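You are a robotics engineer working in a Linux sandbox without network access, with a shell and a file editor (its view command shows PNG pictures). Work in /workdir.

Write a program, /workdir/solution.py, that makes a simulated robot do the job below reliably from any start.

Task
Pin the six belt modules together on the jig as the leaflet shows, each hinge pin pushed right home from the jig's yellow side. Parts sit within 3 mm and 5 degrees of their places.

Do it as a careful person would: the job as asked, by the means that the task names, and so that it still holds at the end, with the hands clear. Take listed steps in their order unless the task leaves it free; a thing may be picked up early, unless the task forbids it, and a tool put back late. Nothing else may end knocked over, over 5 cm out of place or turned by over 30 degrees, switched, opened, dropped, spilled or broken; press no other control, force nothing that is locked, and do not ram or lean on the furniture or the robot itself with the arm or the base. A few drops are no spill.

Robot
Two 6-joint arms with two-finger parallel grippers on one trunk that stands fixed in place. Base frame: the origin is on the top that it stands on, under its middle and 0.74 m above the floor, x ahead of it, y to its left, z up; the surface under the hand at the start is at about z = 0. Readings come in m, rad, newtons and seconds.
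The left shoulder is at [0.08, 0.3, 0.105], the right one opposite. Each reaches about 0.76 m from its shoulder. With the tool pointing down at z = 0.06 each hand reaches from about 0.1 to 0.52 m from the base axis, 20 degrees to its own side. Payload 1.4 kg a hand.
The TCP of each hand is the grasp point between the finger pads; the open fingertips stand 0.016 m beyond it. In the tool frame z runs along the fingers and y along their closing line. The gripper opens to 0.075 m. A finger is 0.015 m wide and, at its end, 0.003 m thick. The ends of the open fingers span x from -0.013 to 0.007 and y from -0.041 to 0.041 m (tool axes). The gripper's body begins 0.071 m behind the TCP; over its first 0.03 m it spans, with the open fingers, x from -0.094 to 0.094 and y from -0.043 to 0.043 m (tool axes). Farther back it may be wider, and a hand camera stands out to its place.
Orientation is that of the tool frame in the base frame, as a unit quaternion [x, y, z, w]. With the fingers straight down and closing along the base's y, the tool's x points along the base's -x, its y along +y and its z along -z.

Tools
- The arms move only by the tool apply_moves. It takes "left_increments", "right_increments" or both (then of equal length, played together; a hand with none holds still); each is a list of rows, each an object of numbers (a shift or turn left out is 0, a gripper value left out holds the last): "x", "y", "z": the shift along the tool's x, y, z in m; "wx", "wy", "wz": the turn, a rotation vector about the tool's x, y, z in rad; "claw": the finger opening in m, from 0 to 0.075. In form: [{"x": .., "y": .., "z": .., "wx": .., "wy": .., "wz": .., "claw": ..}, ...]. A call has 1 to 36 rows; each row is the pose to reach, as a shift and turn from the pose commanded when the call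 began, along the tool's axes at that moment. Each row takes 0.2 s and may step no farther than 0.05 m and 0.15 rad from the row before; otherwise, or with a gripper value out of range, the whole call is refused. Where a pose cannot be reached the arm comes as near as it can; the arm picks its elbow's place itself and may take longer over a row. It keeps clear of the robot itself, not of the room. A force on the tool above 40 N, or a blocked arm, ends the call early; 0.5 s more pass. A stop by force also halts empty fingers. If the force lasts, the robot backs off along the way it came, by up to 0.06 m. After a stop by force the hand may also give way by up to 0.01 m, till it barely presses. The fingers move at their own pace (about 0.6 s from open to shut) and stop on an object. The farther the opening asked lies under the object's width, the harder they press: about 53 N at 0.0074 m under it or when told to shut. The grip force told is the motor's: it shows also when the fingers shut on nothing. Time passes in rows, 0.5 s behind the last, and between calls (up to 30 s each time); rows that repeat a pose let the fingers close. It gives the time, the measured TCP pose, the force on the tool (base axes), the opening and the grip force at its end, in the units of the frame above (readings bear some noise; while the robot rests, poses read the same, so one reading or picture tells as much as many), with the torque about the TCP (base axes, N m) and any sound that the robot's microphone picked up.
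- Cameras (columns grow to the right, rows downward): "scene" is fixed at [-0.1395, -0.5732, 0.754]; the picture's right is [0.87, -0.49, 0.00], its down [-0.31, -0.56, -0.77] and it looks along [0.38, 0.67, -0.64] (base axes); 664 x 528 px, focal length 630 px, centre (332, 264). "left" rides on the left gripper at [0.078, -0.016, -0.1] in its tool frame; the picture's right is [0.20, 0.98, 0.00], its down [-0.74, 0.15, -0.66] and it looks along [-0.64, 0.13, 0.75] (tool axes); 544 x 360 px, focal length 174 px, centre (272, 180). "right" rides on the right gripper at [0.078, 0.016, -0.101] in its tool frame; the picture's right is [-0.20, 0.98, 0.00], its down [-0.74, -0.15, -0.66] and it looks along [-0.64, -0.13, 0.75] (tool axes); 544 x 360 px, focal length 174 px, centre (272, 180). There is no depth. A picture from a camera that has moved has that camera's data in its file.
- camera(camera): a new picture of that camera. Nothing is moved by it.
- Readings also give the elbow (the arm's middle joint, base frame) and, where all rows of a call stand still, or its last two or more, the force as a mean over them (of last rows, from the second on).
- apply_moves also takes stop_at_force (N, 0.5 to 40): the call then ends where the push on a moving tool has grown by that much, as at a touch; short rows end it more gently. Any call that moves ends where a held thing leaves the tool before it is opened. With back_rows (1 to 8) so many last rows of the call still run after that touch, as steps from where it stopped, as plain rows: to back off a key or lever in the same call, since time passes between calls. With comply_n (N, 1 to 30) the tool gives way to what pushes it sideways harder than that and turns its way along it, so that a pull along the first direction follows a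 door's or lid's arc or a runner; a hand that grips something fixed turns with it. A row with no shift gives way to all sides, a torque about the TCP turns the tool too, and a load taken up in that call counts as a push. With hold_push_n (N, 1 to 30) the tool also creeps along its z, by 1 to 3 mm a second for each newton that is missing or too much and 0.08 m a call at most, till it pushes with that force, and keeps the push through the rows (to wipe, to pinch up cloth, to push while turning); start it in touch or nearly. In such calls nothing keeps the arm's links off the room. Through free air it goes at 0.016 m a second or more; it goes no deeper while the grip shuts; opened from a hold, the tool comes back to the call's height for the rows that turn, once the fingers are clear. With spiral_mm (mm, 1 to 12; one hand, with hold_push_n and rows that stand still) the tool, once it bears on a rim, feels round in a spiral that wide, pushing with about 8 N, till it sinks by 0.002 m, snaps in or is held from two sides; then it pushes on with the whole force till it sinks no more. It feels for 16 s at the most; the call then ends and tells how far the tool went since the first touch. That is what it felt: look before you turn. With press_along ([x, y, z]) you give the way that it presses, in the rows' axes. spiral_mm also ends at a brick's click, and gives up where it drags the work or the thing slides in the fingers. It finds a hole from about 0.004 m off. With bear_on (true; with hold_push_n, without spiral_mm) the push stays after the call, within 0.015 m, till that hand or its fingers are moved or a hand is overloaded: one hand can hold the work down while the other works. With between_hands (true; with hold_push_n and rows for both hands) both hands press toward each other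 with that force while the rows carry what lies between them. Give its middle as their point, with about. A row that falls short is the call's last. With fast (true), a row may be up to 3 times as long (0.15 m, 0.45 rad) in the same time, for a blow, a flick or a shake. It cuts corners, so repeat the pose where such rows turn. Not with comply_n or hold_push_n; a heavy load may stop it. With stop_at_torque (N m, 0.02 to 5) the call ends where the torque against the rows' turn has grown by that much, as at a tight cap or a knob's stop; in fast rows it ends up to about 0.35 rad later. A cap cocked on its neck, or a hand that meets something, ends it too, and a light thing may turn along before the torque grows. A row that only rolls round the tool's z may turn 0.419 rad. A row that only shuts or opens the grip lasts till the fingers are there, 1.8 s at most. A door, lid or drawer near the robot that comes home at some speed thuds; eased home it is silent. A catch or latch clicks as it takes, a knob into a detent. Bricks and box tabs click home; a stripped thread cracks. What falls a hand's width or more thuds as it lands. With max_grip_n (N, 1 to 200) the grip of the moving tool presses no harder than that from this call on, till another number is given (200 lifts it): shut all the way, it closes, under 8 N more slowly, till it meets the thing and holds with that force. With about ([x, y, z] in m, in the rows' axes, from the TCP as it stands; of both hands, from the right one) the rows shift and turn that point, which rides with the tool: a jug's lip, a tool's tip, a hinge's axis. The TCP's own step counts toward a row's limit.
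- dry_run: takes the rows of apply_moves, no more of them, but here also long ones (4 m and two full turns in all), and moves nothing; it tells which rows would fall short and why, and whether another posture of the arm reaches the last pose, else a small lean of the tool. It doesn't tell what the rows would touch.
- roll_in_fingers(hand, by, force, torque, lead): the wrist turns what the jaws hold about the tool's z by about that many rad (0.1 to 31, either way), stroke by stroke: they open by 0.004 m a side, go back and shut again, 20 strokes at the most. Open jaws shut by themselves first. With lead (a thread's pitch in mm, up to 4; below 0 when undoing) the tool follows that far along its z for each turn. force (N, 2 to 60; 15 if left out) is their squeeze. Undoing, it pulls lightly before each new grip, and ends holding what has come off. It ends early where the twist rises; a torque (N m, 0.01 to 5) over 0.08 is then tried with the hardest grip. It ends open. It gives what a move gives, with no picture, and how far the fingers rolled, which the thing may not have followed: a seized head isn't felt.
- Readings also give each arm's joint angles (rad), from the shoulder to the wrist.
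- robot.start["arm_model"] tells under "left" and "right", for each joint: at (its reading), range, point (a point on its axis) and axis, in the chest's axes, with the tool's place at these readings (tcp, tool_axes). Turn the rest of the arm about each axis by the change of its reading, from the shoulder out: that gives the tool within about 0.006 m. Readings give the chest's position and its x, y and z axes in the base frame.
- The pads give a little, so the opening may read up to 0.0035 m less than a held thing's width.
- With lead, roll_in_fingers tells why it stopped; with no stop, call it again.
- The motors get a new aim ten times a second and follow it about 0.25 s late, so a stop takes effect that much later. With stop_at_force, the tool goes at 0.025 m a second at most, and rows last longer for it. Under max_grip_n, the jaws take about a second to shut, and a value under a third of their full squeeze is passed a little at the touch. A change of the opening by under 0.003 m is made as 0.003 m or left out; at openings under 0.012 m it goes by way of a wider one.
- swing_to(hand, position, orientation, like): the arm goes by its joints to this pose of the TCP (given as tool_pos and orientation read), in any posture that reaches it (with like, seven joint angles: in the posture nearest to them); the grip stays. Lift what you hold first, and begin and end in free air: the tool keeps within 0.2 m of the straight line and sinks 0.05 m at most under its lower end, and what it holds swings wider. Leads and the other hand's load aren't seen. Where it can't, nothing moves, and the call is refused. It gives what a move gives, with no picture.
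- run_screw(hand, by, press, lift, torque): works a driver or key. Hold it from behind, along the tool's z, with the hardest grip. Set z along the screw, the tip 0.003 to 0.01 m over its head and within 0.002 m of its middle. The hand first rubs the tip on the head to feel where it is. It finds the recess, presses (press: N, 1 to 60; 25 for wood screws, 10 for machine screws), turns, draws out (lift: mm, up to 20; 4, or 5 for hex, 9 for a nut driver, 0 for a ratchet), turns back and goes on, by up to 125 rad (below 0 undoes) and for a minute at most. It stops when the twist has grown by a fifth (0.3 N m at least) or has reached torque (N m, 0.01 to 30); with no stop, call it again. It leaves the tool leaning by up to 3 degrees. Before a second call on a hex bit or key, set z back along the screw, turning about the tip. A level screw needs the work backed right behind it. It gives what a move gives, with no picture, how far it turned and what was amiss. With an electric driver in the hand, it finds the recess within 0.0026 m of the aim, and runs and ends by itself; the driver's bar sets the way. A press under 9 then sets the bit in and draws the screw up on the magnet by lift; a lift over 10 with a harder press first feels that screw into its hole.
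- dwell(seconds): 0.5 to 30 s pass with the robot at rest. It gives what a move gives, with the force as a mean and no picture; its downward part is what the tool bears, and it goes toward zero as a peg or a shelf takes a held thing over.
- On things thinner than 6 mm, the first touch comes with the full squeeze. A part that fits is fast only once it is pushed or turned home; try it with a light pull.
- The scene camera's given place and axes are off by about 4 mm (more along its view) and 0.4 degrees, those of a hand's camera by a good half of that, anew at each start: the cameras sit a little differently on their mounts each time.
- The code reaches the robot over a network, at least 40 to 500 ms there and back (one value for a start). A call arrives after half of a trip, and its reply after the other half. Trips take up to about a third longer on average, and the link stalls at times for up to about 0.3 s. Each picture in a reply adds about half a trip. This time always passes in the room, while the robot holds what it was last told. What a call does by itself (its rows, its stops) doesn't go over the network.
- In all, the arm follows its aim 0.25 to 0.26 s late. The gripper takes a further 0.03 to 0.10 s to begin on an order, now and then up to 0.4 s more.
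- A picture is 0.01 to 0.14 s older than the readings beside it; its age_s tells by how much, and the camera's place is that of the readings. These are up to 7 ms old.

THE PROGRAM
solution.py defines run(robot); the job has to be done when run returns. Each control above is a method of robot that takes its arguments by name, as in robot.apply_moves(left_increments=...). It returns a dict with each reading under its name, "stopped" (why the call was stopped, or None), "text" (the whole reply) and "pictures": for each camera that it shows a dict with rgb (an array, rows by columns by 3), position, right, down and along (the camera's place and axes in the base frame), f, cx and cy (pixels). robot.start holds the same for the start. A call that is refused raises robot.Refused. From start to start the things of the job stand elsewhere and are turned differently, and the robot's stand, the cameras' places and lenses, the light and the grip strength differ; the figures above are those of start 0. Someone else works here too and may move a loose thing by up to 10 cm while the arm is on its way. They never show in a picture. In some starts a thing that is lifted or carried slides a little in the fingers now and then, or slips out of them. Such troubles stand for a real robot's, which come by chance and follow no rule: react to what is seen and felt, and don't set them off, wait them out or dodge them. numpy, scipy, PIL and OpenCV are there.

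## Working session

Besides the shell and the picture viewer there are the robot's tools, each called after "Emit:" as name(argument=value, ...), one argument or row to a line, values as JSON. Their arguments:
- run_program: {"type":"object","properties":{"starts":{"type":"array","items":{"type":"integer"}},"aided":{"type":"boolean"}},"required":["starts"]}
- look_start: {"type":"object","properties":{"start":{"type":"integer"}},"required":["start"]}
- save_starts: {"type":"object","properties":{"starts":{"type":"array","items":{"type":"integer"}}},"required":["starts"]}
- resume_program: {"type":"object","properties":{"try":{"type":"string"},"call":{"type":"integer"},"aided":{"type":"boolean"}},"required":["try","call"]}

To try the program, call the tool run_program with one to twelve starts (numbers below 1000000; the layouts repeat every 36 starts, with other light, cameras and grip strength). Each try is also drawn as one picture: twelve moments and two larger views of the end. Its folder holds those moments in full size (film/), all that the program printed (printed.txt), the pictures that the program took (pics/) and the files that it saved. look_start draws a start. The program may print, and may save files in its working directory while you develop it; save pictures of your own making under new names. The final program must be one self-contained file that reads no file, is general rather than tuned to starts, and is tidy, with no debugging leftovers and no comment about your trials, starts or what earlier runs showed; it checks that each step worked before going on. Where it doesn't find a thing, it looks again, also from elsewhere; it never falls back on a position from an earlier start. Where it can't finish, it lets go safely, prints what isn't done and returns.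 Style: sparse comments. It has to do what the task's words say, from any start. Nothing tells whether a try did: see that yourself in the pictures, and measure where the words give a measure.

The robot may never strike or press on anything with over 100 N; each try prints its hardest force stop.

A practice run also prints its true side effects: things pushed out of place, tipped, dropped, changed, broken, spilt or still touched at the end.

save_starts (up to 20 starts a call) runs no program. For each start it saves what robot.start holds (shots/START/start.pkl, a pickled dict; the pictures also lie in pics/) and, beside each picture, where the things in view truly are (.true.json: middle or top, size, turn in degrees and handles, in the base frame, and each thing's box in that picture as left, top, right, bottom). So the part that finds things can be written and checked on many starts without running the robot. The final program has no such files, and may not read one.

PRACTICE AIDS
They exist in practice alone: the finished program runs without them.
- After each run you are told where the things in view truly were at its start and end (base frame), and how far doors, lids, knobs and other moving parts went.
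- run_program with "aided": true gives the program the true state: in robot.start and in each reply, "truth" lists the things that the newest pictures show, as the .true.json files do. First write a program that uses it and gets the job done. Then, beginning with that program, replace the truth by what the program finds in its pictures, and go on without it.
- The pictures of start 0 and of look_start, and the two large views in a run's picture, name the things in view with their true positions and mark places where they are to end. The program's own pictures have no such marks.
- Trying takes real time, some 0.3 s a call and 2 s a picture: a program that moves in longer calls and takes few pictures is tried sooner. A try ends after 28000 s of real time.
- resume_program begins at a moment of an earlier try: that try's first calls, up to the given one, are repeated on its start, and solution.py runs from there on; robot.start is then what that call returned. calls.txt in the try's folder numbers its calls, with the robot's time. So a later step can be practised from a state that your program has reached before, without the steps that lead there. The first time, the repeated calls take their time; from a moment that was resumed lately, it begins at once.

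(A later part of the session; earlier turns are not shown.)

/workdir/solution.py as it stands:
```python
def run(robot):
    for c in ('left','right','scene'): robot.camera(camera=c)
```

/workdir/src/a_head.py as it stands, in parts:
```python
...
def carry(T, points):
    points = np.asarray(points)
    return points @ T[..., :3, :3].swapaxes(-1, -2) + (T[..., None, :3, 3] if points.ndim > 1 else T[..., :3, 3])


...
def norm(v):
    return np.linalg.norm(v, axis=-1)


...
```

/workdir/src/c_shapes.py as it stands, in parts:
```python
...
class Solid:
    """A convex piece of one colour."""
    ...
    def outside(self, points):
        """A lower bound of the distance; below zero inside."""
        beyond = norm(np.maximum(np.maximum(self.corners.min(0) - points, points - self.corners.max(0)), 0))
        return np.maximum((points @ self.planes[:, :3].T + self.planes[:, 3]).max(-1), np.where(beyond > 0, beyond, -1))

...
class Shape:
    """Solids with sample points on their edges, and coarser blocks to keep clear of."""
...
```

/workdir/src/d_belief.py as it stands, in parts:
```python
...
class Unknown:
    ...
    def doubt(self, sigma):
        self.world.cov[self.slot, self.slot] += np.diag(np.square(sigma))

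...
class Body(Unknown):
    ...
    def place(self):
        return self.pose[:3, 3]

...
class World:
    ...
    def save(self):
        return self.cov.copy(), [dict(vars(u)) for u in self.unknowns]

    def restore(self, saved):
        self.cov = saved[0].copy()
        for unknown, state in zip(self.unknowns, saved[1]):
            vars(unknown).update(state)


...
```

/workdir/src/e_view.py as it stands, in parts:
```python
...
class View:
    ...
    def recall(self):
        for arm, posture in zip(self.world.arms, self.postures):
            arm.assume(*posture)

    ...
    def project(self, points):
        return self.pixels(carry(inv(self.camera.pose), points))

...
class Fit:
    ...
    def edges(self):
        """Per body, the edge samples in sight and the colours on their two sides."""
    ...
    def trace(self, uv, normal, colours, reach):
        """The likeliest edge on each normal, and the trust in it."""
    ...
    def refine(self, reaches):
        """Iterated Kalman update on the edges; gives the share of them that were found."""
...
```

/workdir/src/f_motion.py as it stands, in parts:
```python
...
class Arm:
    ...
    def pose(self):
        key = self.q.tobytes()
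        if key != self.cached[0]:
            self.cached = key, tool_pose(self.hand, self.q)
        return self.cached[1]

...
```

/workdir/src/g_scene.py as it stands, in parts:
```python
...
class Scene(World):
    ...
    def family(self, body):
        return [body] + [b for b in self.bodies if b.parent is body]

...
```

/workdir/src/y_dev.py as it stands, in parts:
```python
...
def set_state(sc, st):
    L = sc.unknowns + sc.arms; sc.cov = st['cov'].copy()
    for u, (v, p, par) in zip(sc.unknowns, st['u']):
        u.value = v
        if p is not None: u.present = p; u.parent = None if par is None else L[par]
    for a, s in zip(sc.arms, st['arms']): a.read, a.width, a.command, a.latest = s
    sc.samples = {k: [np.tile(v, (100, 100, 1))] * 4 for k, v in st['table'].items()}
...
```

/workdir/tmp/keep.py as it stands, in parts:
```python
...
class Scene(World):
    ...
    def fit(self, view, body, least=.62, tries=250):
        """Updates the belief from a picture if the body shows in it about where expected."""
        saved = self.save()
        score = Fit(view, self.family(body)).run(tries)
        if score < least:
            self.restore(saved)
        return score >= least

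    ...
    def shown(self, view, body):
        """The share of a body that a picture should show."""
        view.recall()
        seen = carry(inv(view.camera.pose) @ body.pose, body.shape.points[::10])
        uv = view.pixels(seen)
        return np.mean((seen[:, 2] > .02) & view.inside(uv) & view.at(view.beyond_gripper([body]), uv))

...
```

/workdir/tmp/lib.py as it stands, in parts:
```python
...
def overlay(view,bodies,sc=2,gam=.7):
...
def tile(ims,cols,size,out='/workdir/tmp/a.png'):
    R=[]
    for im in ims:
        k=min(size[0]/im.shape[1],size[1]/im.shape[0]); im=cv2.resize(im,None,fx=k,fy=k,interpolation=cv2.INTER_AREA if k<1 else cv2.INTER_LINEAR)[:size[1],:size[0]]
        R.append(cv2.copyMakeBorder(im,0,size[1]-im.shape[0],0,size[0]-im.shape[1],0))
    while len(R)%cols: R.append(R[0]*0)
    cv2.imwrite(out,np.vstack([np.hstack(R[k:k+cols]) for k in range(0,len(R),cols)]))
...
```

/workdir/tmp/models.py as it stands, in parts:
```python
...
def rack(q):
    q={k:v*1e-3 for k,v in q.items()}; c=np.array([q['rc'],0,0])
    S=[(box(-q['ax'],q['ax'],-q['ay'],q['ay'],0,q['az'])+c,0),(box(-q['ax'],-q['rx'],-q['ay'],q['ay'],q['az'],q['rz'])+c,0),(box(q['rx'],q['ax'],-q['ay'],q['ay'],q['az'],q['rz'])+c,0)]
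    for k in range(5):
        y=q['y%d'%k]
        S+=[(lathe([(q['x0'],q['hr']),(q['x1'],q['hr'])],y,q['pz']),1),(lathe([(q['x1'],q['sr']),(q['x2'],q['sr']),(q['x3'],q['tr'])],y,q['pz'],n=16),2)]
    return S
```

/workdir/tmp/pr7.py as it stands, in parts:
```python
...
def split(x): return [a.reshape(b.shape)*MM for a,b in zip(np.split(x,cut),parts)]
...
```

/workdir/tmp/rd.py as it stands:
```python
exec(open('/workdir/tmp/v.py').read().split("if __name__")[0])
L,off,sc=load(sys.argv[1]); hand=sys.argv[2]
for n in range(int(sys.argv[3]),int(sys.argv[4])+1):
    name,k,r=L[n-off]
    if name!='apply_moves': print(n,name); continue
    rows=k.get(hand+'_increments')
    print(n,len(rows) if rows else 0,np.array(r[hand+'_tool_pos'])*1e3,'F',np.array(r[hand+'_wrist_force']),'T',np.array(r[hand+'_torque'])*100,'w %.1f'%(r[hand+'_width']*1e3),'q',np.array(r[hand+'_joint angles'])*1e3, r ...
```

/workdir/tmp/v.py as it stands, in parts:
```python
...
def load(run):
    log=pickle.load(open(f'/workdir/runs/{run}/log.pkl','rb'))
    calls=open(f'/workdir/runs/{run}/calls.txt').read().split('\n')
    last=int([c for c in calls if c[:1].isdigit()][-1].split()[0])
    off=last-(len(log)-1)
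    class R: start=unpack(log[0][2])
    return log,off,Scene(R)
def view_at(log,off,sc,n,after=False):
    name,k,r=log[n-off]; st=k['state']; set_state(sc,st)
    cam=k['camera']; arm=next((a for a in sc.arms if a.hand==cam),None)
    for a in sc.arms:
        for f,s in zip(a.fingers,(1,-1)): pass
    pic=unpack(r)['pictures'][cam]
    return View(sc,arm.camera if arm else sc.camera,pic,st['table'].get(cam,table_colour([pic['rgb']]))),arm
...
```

View /workdir/tmp/a.png

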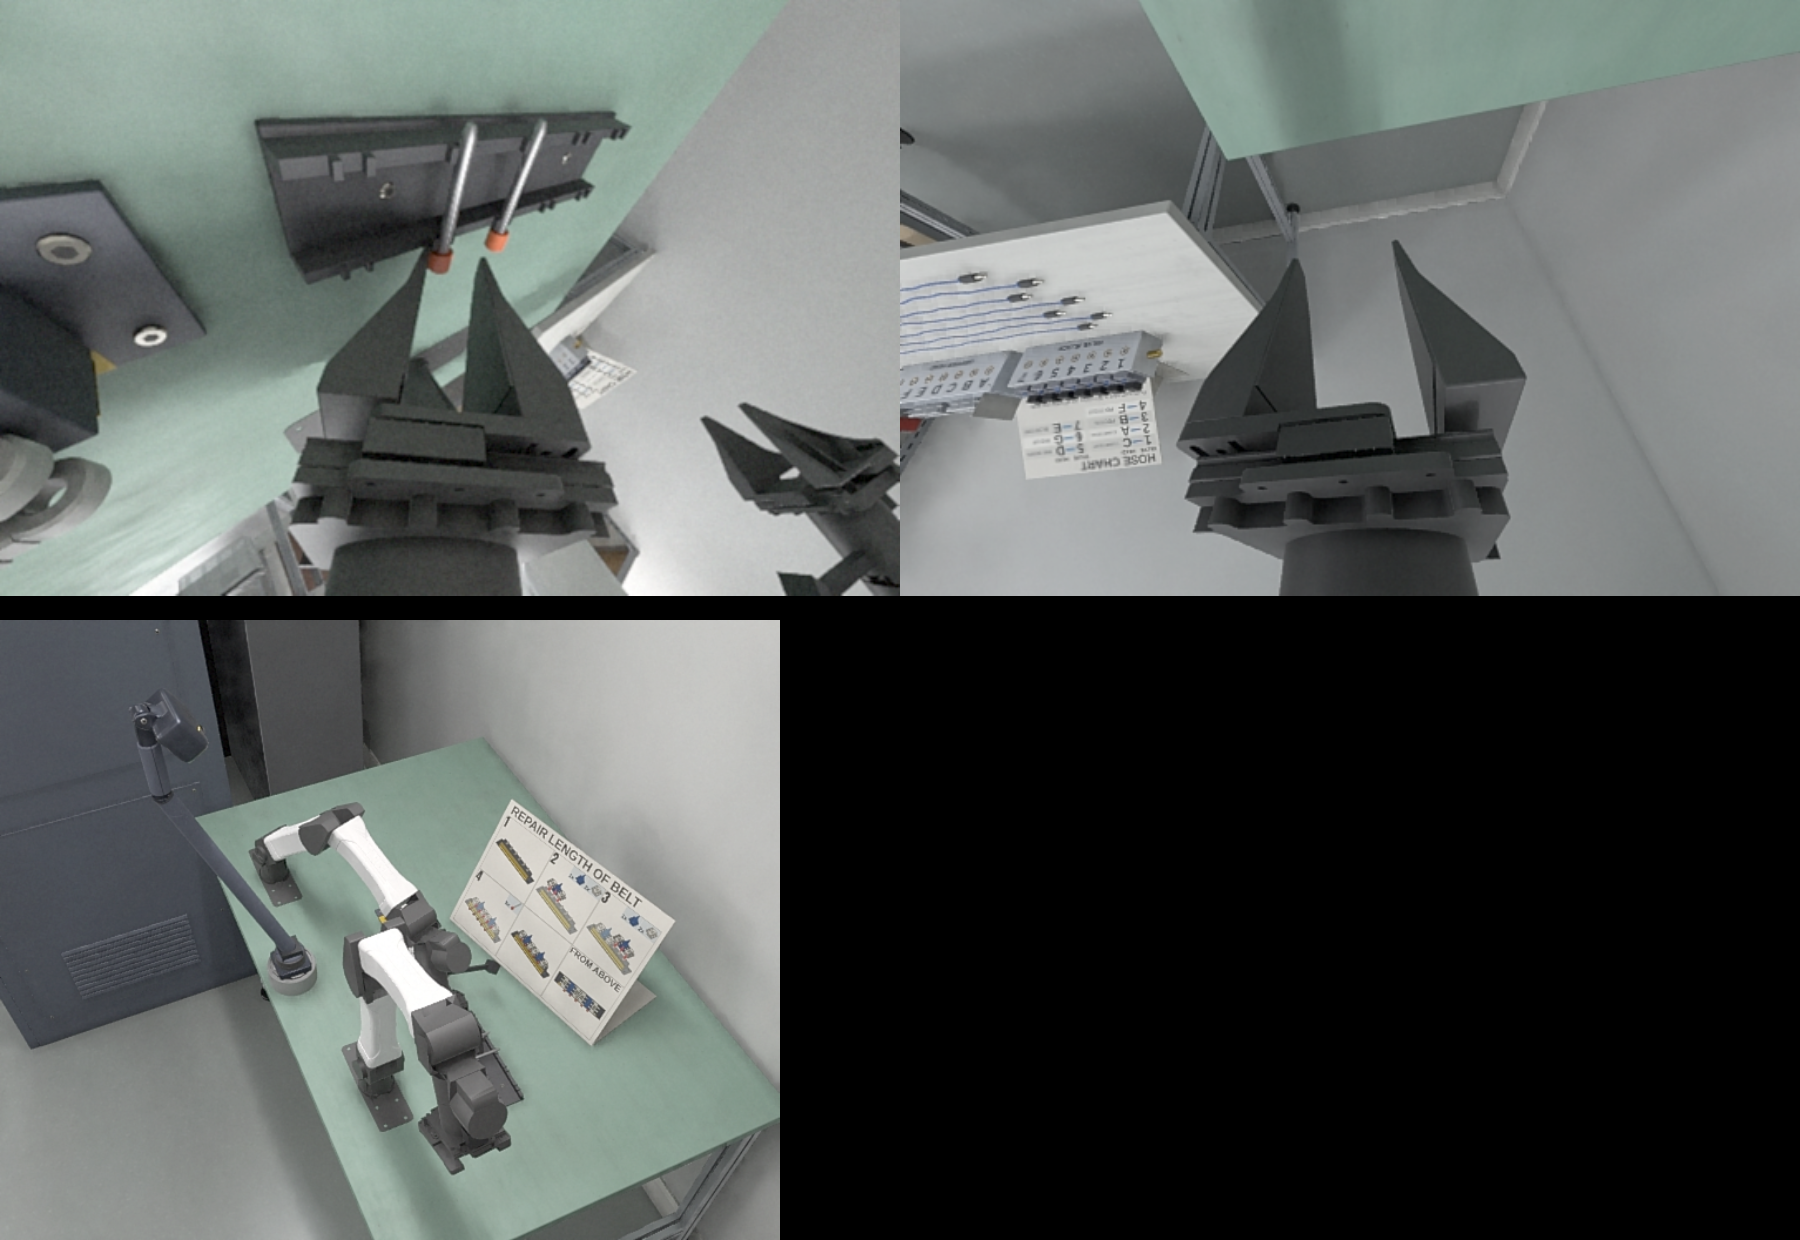

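```bash
cd /workdir && cp tmp/keep.py solution.py && cat > tmp/zz.py <<'EOF'
"""zz.py run n x0 y0 x1 y1 [-f]: raw | overlay"""
exec(open('/workdir/tmp/v.py').read().split("if __name__")[0])
L,off,sc=load(sys.argv[1]); v,arm=view_at(L,off,sc,int(sys.argv[2])); x0,y0,x1,y1=map(int,sys.argv[3:7])
if '-f' in sys.argv:
    for b in (sc.jig,sc.rack):
        if sc.shown(v,b)>.3: sc.fit(v,b)
s=max(1500//(x1-x0),1)
ims=[overlay(v,B,s,.55)[y0*s:y1*s,x0*s:x1*s] for B in ([],[b for b in sc.bodies if b.kind not in('leaflet','palm') and sc.shown(v,b)>.05])]
cv2.imwrite('/workdir/tmp/a.png',np.vstack(ims))
EOF
python3 tmp/zz.py 022_start145 296 160 55 400 175 -f
```

```text
(no output)
```

View /workdir/tmp/a.png

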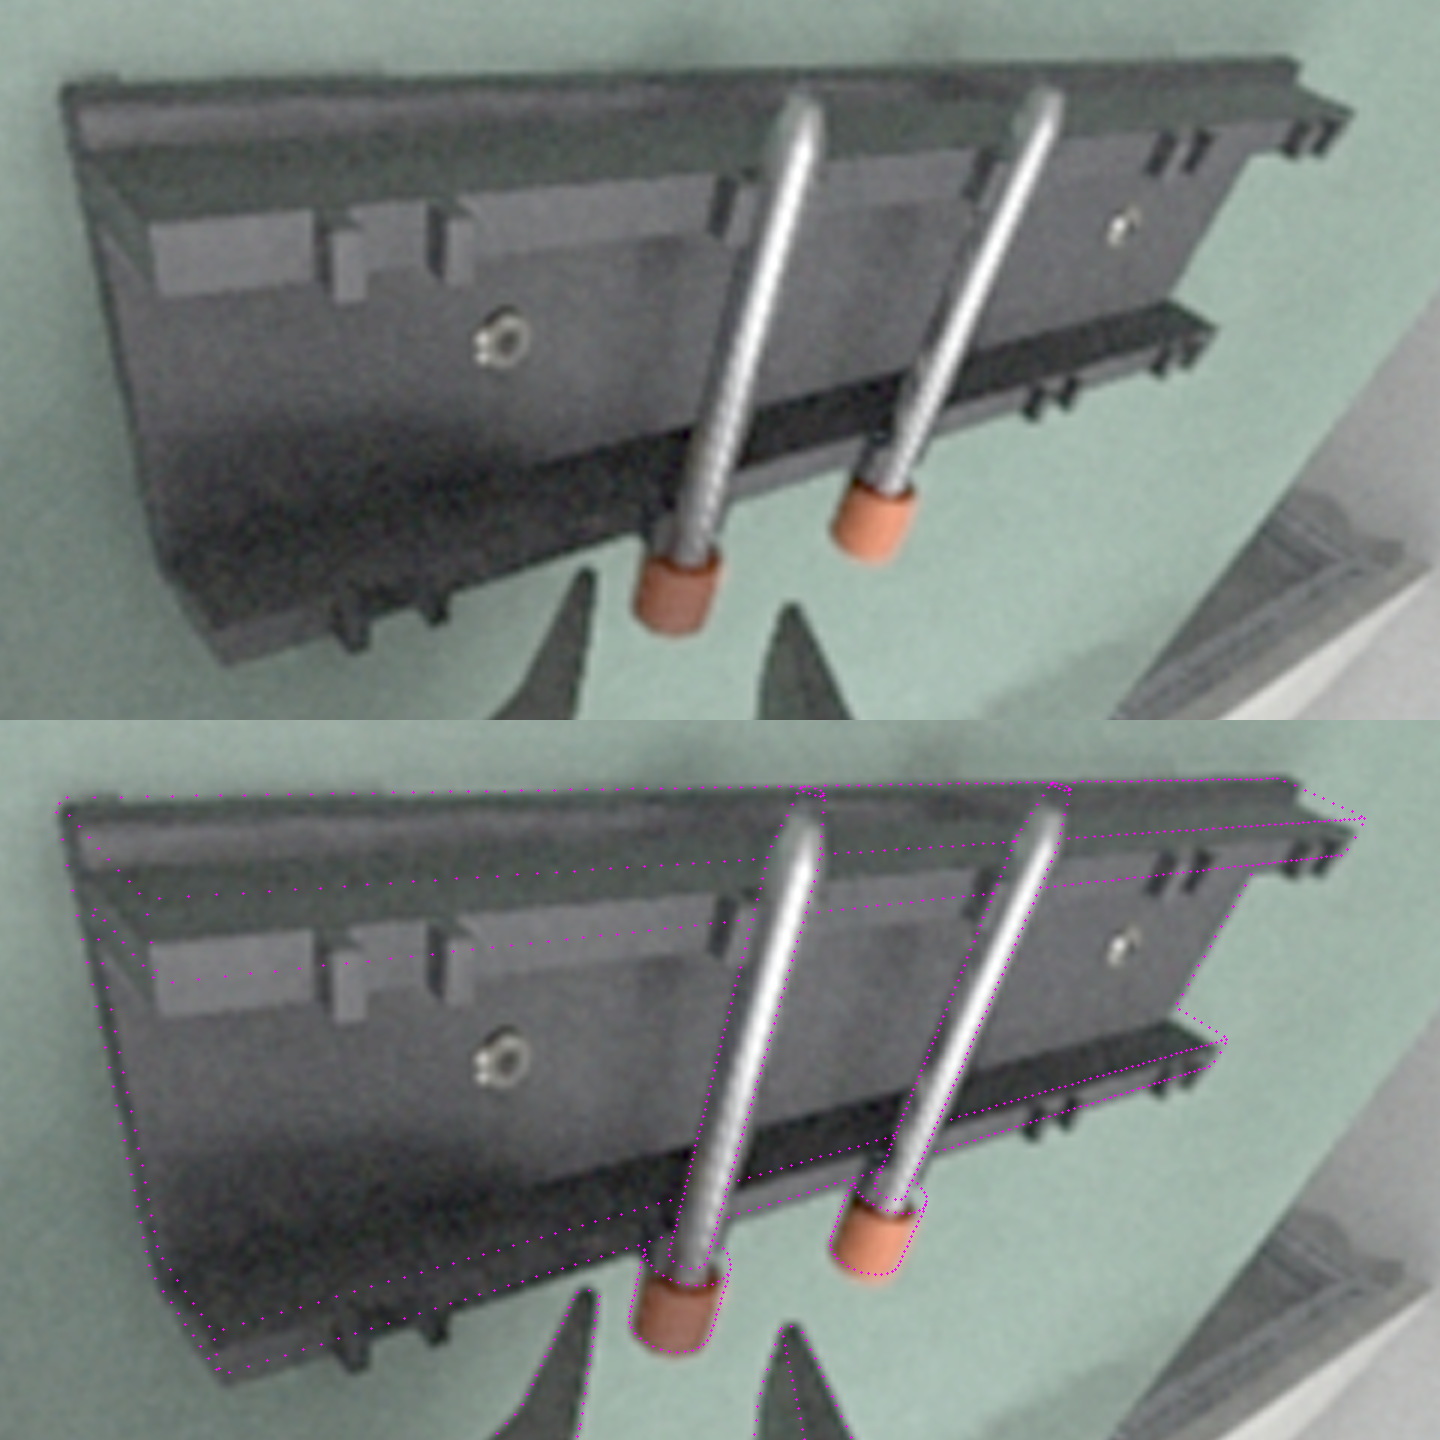

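```bash
cd /workdir && sed -n '/CHECKPOINT pin 4 is not home 235/,/CHECKPOINT pin 4 is not home 257/p' runs/022_start150/log.txt | cut -c1-200; python3 tmp/v.py 022_start150 240 242 244 246 -f 2>&1 | tail -3
```

```text
CHECKPOINT pin 4 is not home 235
PLAN 4 [ 268.3 -493.1   21. ] right 1.67 turn 3 grip 5 variant 5 rest None []
      [244] jig ok e0.90 c0.92 n1536 [-0.8 -2.2  1.   2.3 -4.2  3.9]
      [244] rack ok e0.87 c0.96 n1037 [-0.5 -0.3 -0.7  0.7  0.2 -0.5]
      [246] rack ok e0.86 c0.96 n1086 [ 0.4 -0.3 -0.2  0.5 -1.2 -0.3]
   miss [-0.4 -0.8  1.  -4.8  0.4 -4.3]
      [249] rack ok e0.90 c0.95 n1062 [-0.4  0.9 -0.1  0.  -1.9 -0. ]
   at part [-0.4 -0.3  1.  -2.2 -0.1 -1.7]
   width 0.0125
TROUBLE pin 4 is not home the fingers did not close on the part
      [254] jig ok e0.87 c0.94 n1214 [-0.1 -1.8 -0.2  1.6  1.5  0.4]
      [254] rack ok e0.73 c0.95 n1158 [ 0.4  0.7 -0.8  0.2 -0.2 -1. ]
      [256] rack ok e0.60 c0.92 n1141 [ 2.6  5.9  3.9 -6.3 -6.4 -0.1]
   pin? [ 239.5 -491.8   27.9] 1.4 0.86 37
   found pin [ 267.5 -493.4   21. ] [100.   -0.7  -0. ] rack
CHECKPOINT pin 4 is not home 257
    name,k,r=log[n-off]; st=k['state']; set_state(sc,st)
                            ~^^^^^^^^^
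KeyError: 'state'
```

```bash
cd /workdir && python3 tmp/zz.py 022_start150 249 130 60 430 210 -f; python3 tmp/rd.py 022_start150 right 245 253
```

```text
245 16 [ 233.7 -488.7   43.8] F [-0.4 -0.3  1.5] T [-1.  1.  0.] w 23.8 q [-728.  119.    0. 2026. 1004. 1546. -740.] 
246 camera
247 4 [ 232.6 -488.9   24.7] F [-0.9  0.9  0.2] T [ 1. -4.  2.] w 23.8 q [-731.  145.    0. 2077.  929. 1546. -738.] 
248 2 [ 233.6 -489.3   26. ] F [-0.8 -0.3 -0.9] T [-1. -3.  1.] w 23.8 q [-728.  143.    0. 2073.  930. 1550. -737.] 
249 camera
250 4 [ 233.6 -489.5   26.4] F [ 0.3 -1.2  0.1] T [31.  8.  0.] w 12.5 q [-730.  141.    0. 2073.  930. 1548. -737.] 
251 4 [ 234.1 -489.5   26.4] F [ 0.4 -0.7  1. ] T [ 0. -1.  0.] w 21.8 q [-728.  141.    0. 2073.  929. 1548. -737.] 
252 8 [ 234.5 -489.9   99. ] F [-0.7 -0.2 -1.6] T [-3.  2. -2.] w 21.8 q [-728.   72.    0. 1854. 1218. 1548. -733.] 
253 4 [ 289.8 -489.6  125.4] F [-1.5  0.8 -1.7] T [-7. -1.  3.] w 74.9 q [-616.  232.    0. 1562. 1349. 1546. -628.] 
```

View /workdir/tmp/a.png

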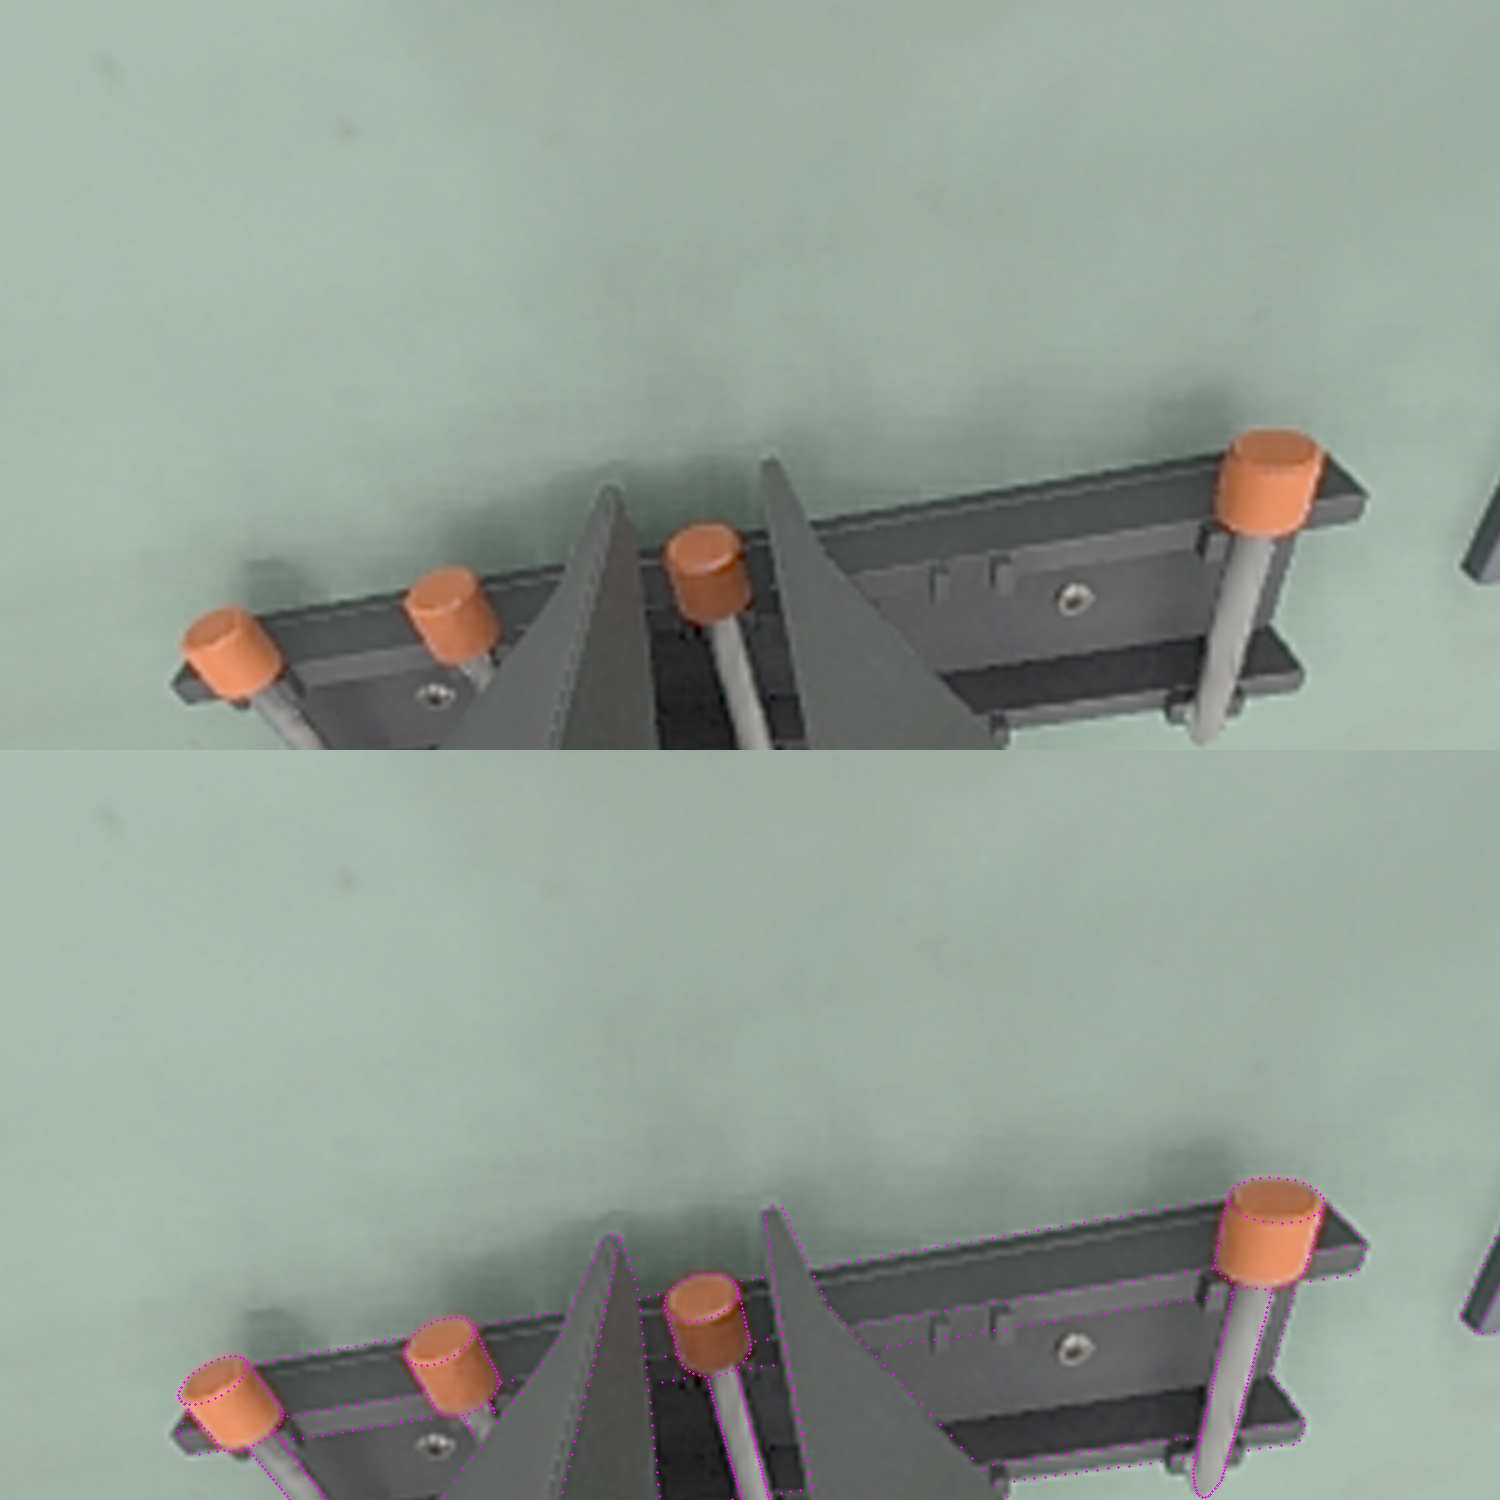

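```bash
cd /workdir && for s in 145 150 153 149 161; do echo "== $s"; grep -h "PLAN 4\|width 0.0[01]" runs/022_start$s/log.txt | awk '/PLAN/{p=$0} /width/{print p, $0}' | sed 's/PLAN 4//; s/variant.*width/ w/' ; done; python3 - <<'EOF'
import pickle
L=pickle.load(open('/workdir/runs/022_start150/log.pkl','rb'))
for n,(name,k,r) in enumerate(L):
    if name=='apply_moves':
        rows=k.get('right_increments') or []
        if rows and rows[0].get('claw')==0 and len(rows)==4: print(n,r['right_width'],r['right_finger_force'],r['right_torque'],r['right_wrist_force'])
EOF
```

```text
== 145
 [ 270.7 -250.7   21.1] left 0.66 turn 2 grip 13  w 0.0106
 [ 271.8 -423.    20.9] right 0.8 turn 3 grip 4  w 0.0106
 [ 272.6 -381.5   21. ] right 1.38 turn 4 grip 5  w 0.0103
 [ 271.  -297.1   21. ] left 2.83 turn 1 grip 14  w 0.0106
 [ 271.6 -338.4   21. ] right 3.44 turn 4 grip 6  w 0.0106
== 150
 [ 268.5 -451.3   21. ] right 3.61 turn 3 grip 4  w 0.0106
 [ 268.3 -493.1   21. ] right 1.67 turn 3 grip 5  w 0.0125
 [ 267.4 -579.8   21.1] right 2.04 turn 3 grip 5  w 0.0129
 [ 267.5 -537.6   21.2] right 2.48 turn 3 grip 24  w 0.0106
 [ 268.1 -492.7   21.1] right 0.76 turn 3 grip 3  w 0.0106
 [ 267.5 -579.9   21. ] right 0.49 turn 3 grip 3  w 0.0125
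 [ 265.6 -579.3   25.5] right 0.93 turn 3 grip 3  w 0.0106
 [ 268.8 -406.8   21.3] right 1.37 turn 4 grip 4  w 0.0106
 [150.  -17.8   4.5] left 0.93 turn 3 grip 35  w 0.0102
== 153
 [ 277.6 -133.2   21. ] right 4.87 turn 3 grip 4  w 0.0106
 [279.6  -4.8  21.3] left 4.2 turn 3 grip 5  w 0.0106
 [278.2 -91.4  21. ] right 2.12 turn 3 grip 4  w 0.0106
 [280.2  39.1  21.2] right 0.53 turn 3 grip 14  w 0.0106
 [278.4 -46.9  21.2] right 0.48 turn 3 grip 16  w 0.0104
== 149
 [ 260.1 -486.8   21. ] right 1.17 turn 3 grip 4  w 0.0106
 [ 258.4 -528.4   20.8] right 0.68 turn 3 grip 3  w 0.0106
 [ 259.4 -441.9   21.2] right 0.61 turn 3 grip 4  w 0.0106
== 161
 [261.   52.1  21. ] right 5.52 turn 3 grip 4  w 0.0104
 [ 266.4 -119.9   21.1] right 5.76 turn 3 grip 24  w 0.0106
 [266.4   9.1  21.4] left 3.58 turn 3 grip 5  w 0.0106
 [267.3 -32.2  21.3] right 1.82 turn 3 grip 3  w 0.0106
 [269.1 -77.   21.3] right 4.53 turn 3 grip 2  w 0.0106
 [150.   27.1   4.5] right 1.2 turn 3 grip 35  w 0.0104
 [150.   90.    4.5] right 1.09 turn 3 grip 24  w 0.0106
33 0.0541 58.3 [-0.02, -0.01, 0.0] [-0.2, -0.5, 0.4]
79 0.0541 59.1 [0.03, 0.01, -0.02] [-1.2, -0.9, 0.8]
99 0.0541 59.0 [-0.05, -0.04, -0.02] [0.2, 2.3, 1.1]
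120 0.0541 58.9 [0.05, -0.03, 0.03] [-1.4, -2.8, 0.5]
157 0.0541 59.6 [-0.01, 0.02, 0.03] [0.4, 1.0, 0.1]
182 0.0106 58.6 [0.02, 0.02, 0.02] [0.9, -0.6, 1.1]
250 0.0125 58.6 [0.31, 0.08, 0.0] [0.3, -1.2, 0.1]
270 0.0129 58.8 [0.06, 0.0, 0.03] [1.0, -1.6, 2.0]
290 0.0106 59.0 [0.03, 0.02, -0.01] [-0.7, 0.1, 0.4]
347 0.0106 59.0 [0.0, -0.02, 0.03] [-1.6, 0.8, 0.4]
397 0.0125 59.1 [0.03, -0.03, 0.01] [-0.1, -0.2, 2.0]
412 0.0106 58.6 [-0.03, -0.08, 0.02] [-0.2, -0.4, 1.0]
436 0.0106 58.7 [0.03, -0.04, 0.02] [-0.5, 0.2, -0.1]
```

```bash
cd /workdir && cat > tmp/rk.py <<'EOF'
exec(open('/workdir/tmp/v.py').read().split("if __name__")[0])
P=dict(b0=-24.5,b1=23.5,bh=4.5,L=104.4,Lr=104.4,n0=-23.5,n1=-17.5,f0=11.5,f1=17.5,h=18,lh=24,li=3.5,lo=6.5,px=-3.4,pz=21)
def shape(P):
    g=globals().copy(); g.update(P); 
    bl=[box(P['b0'],P['b1'],-P['L'],P['L'],0,P['bh'])]
    for a,b in((P['n0'],P['n1']),(P['f0'],P['f1'])):
        bl.append(box(a,b,-P['Lr'],P['Lr'],P['bh'],P['h']))
        bl+=[box(a,b,s*P['li'],s*P['lo'],P['h'],P['lh'])+y*Y for y in CRADLES[:,1]/MM for s in(1,-1)]
    return Shape([Solid(b,DARK) for b in bl],[],2*MM)
V=[]
for run in ('022_start145','022_start150','022_start153','022_start161'):
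    L,off,sc=load(run); c=[]
    for n,(name,k,r) in enumerate(L):
        if name=='camera' and k['camera']!='scene':
            set_state(sc,k['state']); arm=next(a for a in sc.arms if a.hand==k['camera'])
            if sc.rack.present and not arm.load and norm(arm.camera.place-sc.rack.place)<.19: c.append((n+off,arm.camera.place[0]>sc.rack.place[0]))
    for side in(0,1):
        cc=[n for n,s in c if s==side]
        for n in cc[::max(len(cc)//4,1)][:4]:
            v,arm=view_at(L,off,sc,n); sc.fit(v,sc.rack); V.append((run,n,side,sc,v,arm,L[n-off][1]['state'],sc.save()))
print([(x[0][-3:],x[1],x[2]) for x in V])
def score(P,show=False):
    SHAPES['rack']=shape(P); S=[]
    for run,n,side,sc,v,arm,st,saved in V:
        set_state(sc,st); v.recall(); sc.restore(saved)
        for p in sc.pins:
            if p.parent is sc.rack and p.present:
                y=CRADLES[abs(CRADLES[:,1]-p.value[1,3]).argmin(),1]; p.put(pose([P['px']*MM,y,P['pz']*MM]),CRADLED*[.3,.5,.3,1,1,1],sc.rack)
        sc.rack.doubt([.004,.004,.004,.02,.02,.02])
        f=Fit(v,sc.family(sc.rack)); f.refine((4,3,2,1.5))
        err=0;tot=0
        for body,index,colours,length in f.edges():
            if len(index):
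                _,uv,nrm,_=f.lay(body,index); t,tr=f.trace(uv,nrm,colours,2.); w=np.minimum(2*tr,1)*length
                err+=(w*np.exp(-.5*(dot(t-uv,nrm)/.5)**2)).sum(); tot+=length.sum()
        S.append(err/max(tot,1))
    if show: print(np.array(S)*100)
    return np.mean(S)
best=score(P,True); print(best)
for step in (1.5,.7,.35):
    for k in P:
        for d in(step,-step):
            moved=False
            while True:
                Q={**P,k:P[k]+d}; s=score(Q)
                if s>best: P,best,moved=Q,s,True
                else: break
            if moved: break
    print(step,round(best,4),{k:round(v,2) for k,v in P.items()},flush=True)
score(P,True)
EOF
time OMP_NUM_THREADS=1 python3 tmp/rk.py
```

```text
[('145', 244, 0), ('145', 634, 0), ('145', 636, 0), ('145', 150, 1), ('145', 345, 1), ('145', 454, 1), ('145', 530, 1), ('150', 249, 0), ('150', 289, 0), ('150', 346, 0), ('153', 182, 0), ('153', 231, 0), ('153', 240, 0), ('153', 301, 0), ('153', 353, 1), ('153', 357, 1), ('153', 405, 1), ('153', 407, 1), ('161', 210, 0), ('161', 342, 0), ('161', 463, 0), ('161', 624, 0)]
[42.9 33.3 34.6 37.4 31.5 31.8 35.4 47.3 41.8 44.1 41.9 48.3 45.8 40.5 36.6 31.8 45.8 45.9 37.5 42.3 39.9 62.6]
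0.4085980027192122Traceback (most recent call last):
  File "/workdir/tmp/rk.py", line 45, in <module>
    Q={**P,k:P[k]+d}; s=score(Q)
                        ~~~~~^^^
  File "/workdir/tmp/rk.py", line 23, in score
    SHAPES['rack']=shape(P); S=[]
                   ~~~~~^^^
  File "/workdir/tmp/rk.py", line 9, in shape
    return Shape([Solid(b,DARK) for b in bl],[],2*MM)
                  ~~~~~^^^^^^^^
  File "/workdir/solution.py", line 156, in __init__
    hull = ConvexHull(self.corners)
  File "scipy/spatial/_qhull.pyx", line 2492, in scipy.spatial._qhull.ConvexHull.__init__
  File "scipy/spatial/_qhull.pyx", line 356, in scipy.spatial._qhull._Qhull.__init__
scipy.spatial._qhull.QhullError: QH6013 qhull input error: input is less than 3-dimensional since all points have the same x coordinate 0.0175

While executing:  | qhull i Qt
Options selected for Qhull 2020.2.r 2020/08/31:
  run-id 468181389  incidence  Qtriangulate  _pre-merge  _zero-centrum
  _max-width 0.21  Error-roundoff 1.2e-16  _one-merge 8.1e-16
  _near-inside 4.1e-15  Visible-distance 2.3e-16  U-max-coplanar 2.3e-16
  Width-outside 4.6e-16  _wide-facet 1.4e-15  _maxoutside 9.3e-16


real	0m44.719s
user	0m43.116s
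sys	0m0.383s
```

```bash
cd /workdir && python3 - <<'EOF'
s=open('tmp/rk.py').read()
s=s[:s.index('def score')]+'''
def boxes(P): return np.array([[x.corners.min(0),x.corners.max(0)] for x in shape0(P)])
class B:
    def __init__(s,c): s.corners=c*MM
def shape0(P):
    bl=[box(P['b0'],P['b1'],-P['L'],P['L'],0,P['bh'])]
    for a,b in((P['n0'],P['n1']),(P['f0'],P['f1'])):
        bl.append(box(a,b,-P['Lr'],P['Lr'],P['bh'],P['h']))
        bl+=[box(a,b,s*P['li'],s*P['lo'],P['h'],P['lh'])+y*Y for y in CRADLES[:,1]/MM for s in(1,-1)]
    return [B(b) for b in bl]
K=[k for k in P if k!='px']
for it,reach in enumerate((4,3,3,2,2,1.5,1.5,1.5)):
    SHAPES['rack']=sh=shape(P); b0=boxes(P); db=np.array([boxes({**P,k:P[k]+.01})-b0 for k in K])*100
    A=np.eye(len(K))*.05; b=np.zeros(len(K)); S=[]
    for run,n,side,sc,v,arm,st,saved in V:
        set_state(sc,st); v.recall(); sc.restore(saved)
        for p in sc.pins:
            if p.parent is sc.rack and p.present:
                y=CRADLES[abs(CRADLES[:,1]-p.value[1,3]).argmin(),1]; p.put(pose([P['px']*MM,y,P['pz']*MM]),CRADLED*[.2,.5,.1,1,.3,1],sc.rack)
        sc.rack.doubt([.004,.004,.004,.02,.02,.02])
        f=Fit(v,sc.family(sc.rack)); S.append(f.refine((4,3,2,1.5)))
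        Js=[];r=[];W=[]
        for body,index,colours,length in f.edges():
            if not len(index): continue
            pts,uv,nrm,_=f.lay(body,index); t,tr=f.trace(uv,nrm,colours,reach); miss=dot(t-uv,nrm)
            T=v.camera.pose; seen=carry(inv(T),pts)
            pull=np.c_[nrm,-dot(nrm,seen[:,:2])/seen[:,2]]*v.focal/seen[:,2:]@T[:3,:3].T
            lp=pull@sc.rack.pose[:3,:3]
            D=np.zeros((len(index),len(K)))
            if body is sc.rack:
                q=sh.points[index]; own=np.array([so.outside(q) for so in sh.solids]).argmin(0)
                u=(q-b0[own,0])/(b0[own,1]-b0[own,0])
                D=((db[:,own,0]*(1-u)+db[:,own,1]*u)*lp).sum(-1).T
            else: D[:,K.index('pz')]=lp[:,2]*MM
            Js.append(np.c_[D,pull*MM,np.cross(pts-sc.rack.place,pull)*.01]); r.append(miss); W.append(length*tr/(1+(miss/(.33*reach))**2))
        J=np.vstack(Js); r=np.concatenate(r); W=np.concatenate(W); H=J.T*W@J; g=J.T@(W*r); k=len(K)
        Hi=np.linalg.inv(H[k:,k:]+.01*np.eye(6)); A+=H[:k,:k]-H[:k,k:]@Hi@H[k:,:k]; b+=g[:k]-H[:k,k:]@Hi@g[k:]
    d=np.linalg.solve(A,b)
    for k,x in zip(K,d): P[k]+=x
    print(round(np.mean(S),3),{k:round(float(v),2) for k,v in P.items()},flush=True)
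print(np.array(S)*100)
'''
open('tmp/rk.py','w').write(s)
EOF
time OMP_NUM_THREADS=1 python3 tmp/rk.py
```

```text
[('145', 244, 0), ('145', 634, 0), ('145', 636, 0), ('145', 150, 1), ('145', 345, 1), ('145', 454, 1), ('145', 530, 1), ('150', 249, 0), ('150', 289, 0), ('150', 346, 0), ('153', 182, 0), ('153', 231, 0), ('153', 240, 0), ('153', 301, 0), ('153', 353, 1), ('153', 357, 1), ('153', 405, 1), ('153', 407, 1), ('161', 210, 0), ('161', 342, 0), ('161', 463, 0), ('161', 624, 0)]
0.569 {'b0': -24.96, 'b1': 23.99, 'bh': 3.74, 'L': 104.2, 'Lr': 104.37, 'n0': -23.89, 'n1': -17.96, 'f0': 12.22, 'f1': 17.44, 'h': 17.3, 'lh': 22.41, 'li': 3.4, 'lo': 6.33, 'px': -3.4, 'pz': 20.14}
0.641 {'b0': -25.15, 'b1': 24.25, 'bh': 3.26, 'L': 104.24, 'Lr': 104.4, 'n0': -24.12, 'n1': -18.23, 'f0': 12.82, 'f1': 17.26, 'h': 16.92, 'lh': 21.49, 'li': 3.33, 'lo': 6.25, 'px': -3.4, 'pz': 19.69}
0.669 {'b0': -25.19, 'b1': 24.53, 'bh': 3.12, 'L': 104.26, 'Lr': 104.44, 'n0': -24.26, 'n1': -18.36, 'f0': 13.46, 'f1': 17.19, 'h': 16.73, 'lh': 20.91, 'li': 3.31, 'lo': 6.21, 'px': -3.4, 'pz': 19.48}
0.689 {'b0': -25.05, 'b1': 24.66, 'bh': 3.07, 'L': 104.24, 'Lr': 104.42, 'n0': -24.3, 'n1': -18.42, 'f0': 14.18, 'f1': 17.04, 'h': 16.59, 'lh': 20.66, 'li': 3.29, 'lo': 6.21, 'px': -3.4, 'pz': 19.43}
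0.705 {'b0': -24.92, 'b1': 24.82, 'bh': 3.03, 'L': 104.2, 'Lr': 104.37, 'n0': -24.29, 'n1': -18.41, 'f0': 15.01, 'f1': 16.9, 'h': 16.41, 'lh': 20.41, 'li': 3.28, 'lo': 6.21, 'px': -3.4, 'pz': 19.33}
0.726 {'b0': -24.86, 'b1': 24.94, 'bh': 2.98, 'L': 104.17, 'Lr': 104.3, 'n0': -24.29, 'n1': -18.42, 'f0': 15.52, 'f1': 16.79, 'h': 16.27, 'lh': 20.25, 'li': 3.27, 'lo': 6.23, 'px': -3.4, 'pz': 19.24}
0.749 {'b0': -24.86, 'b1': 25.07, 'bh': 2.92, 'L': 104.17, 'Lr': 104.24, 'n0': -24.26, 'n1': -18.4, 'f0': 15.71, 'f1': 16.75, 'h': 16.14, 'lh': 20.11, 'li': 3.27, 'lo': 6.23, 'px': -3.4, 'pz': 19.16}
0.761 {'b0': -24.85, 'b1': 25.18, 'bh': 2.9, 'L': 104.19, 'Lr': 104.21, 'n0': -24.24, 'n1': -18.38, 'f0': 15.83, 'f1': 16.74, 'h': 16.08, 'lh': 20.04, 'li': 3.27, 'lo': 6.22, 'px': -3.4, 'pz': 19.12}
[78.2 67.7 75.1 68.  64.7 57.3 58.8 83.2 82.3 84.8 80.4 85.4 85.1 80.6 70.4 68.1 79.5 79.3 76.9 83.3 79.  86.3]
real	0m21.376s
user	0m20.489s
sys	0m0.333s
```

```bash
cd /workdir && sed -i "s/^P=dict.*/P=dict(b0=-24.85,b1=25.2,bh=2.9,L=104.2,Lr=104.2,n0=-24.2,n1=-18.4,f0=10.8,f1=16.7,h=16,lh=20,li=3.27,lo=6.2,px=-3.4,pz=19.1)/" tmp/rk.py && cat >> tmp/rk.py <<'EOF'
SHAPES['rack']=shape(P); ims=[]
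for i in (4,17,7,11):
    run,n,side,sc,v,arm,st,saved=V[i]
    set_state(sc,st); v.recall(); sc.restore(saved)
    for p in sc.pins:
        if p.parent is sc.rack and p.present:
            y=CRADLES[abs(CRADLES[:,1]-p.value[1,3]).argmin(),1]; p.put(pose([P['px']*MM,y,P['pz']*MM]),CRADLED*[.2,.5,.1,1,.3,1],sc.rack)
    sc.rack.doubt([.004,.004,.004,.02,.02,.02]); f=Fit(v,sc.family(sc.rack)); f.refine((4,3,2,1.5))
    c=np.clip(v.project(sc.rack.place[None])[0].astype(int),[125,65],v.size-[125,65]); s=4
    ims.append(overlay(v,sc.family(sc.rack),s,.55)[(c[1]-65)*s:(c[1]+65)*s,(c[0]-125)*s:(c[0]+125)*s])
tile(ims,2,(1000,520))
EOF
OMP_NUM_THREADS=1 python3 tmp/rk.py | tail -4
```

```text
0.763 {'b0': -24.27, 'b1': 26.15, 'bh': 2.84, 'L': 104.57, 'Lr': 104.36, 'n0': -23.85, 'n1': -17.99, 'f0': 16.03, 'f1': 17.11, 'h': 16.32, 'lh': 19.88, 'li': 3.29, 'lo': 6.14, 'px': -3.4, 'pz': 19.56}
0.769 {'b0': -24.27, 'b1': 26.21, 'bh': 2.85, 'L': 104.59, 'Lr': 104.36, 'n0': -23.83, 'n1': -17.97, 'f0': 16.18, 'f1': 17.14, 'h': 16.29, 'lh': 19.93, 'li': 3.31, 'lo': 6.14, 'px': -3.4, 'pz': 19.58}
0.773 {'b0': -24.28, 'b1': 26.24, 'bh': 2.85, 'L': 104.61, 'Lr': 104.37, 'n0': -23.83, 'n1': -17.96, 'f0': 16.27, 'f1': 17.17, 'h': 16.27, 'lh': 19.97, 'li': 3.34, 'lo': 6.15, 'px': -3.4, 'pz': 19.58}
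[78.9 67.6 76.  69.2 67.6 51.1 67.7 83.6 83.7 85.4 82.4 86.4 85.9 82.2 71.9 69.6 81.8 82.6 76.5 83.7 79.3 88.4]
```

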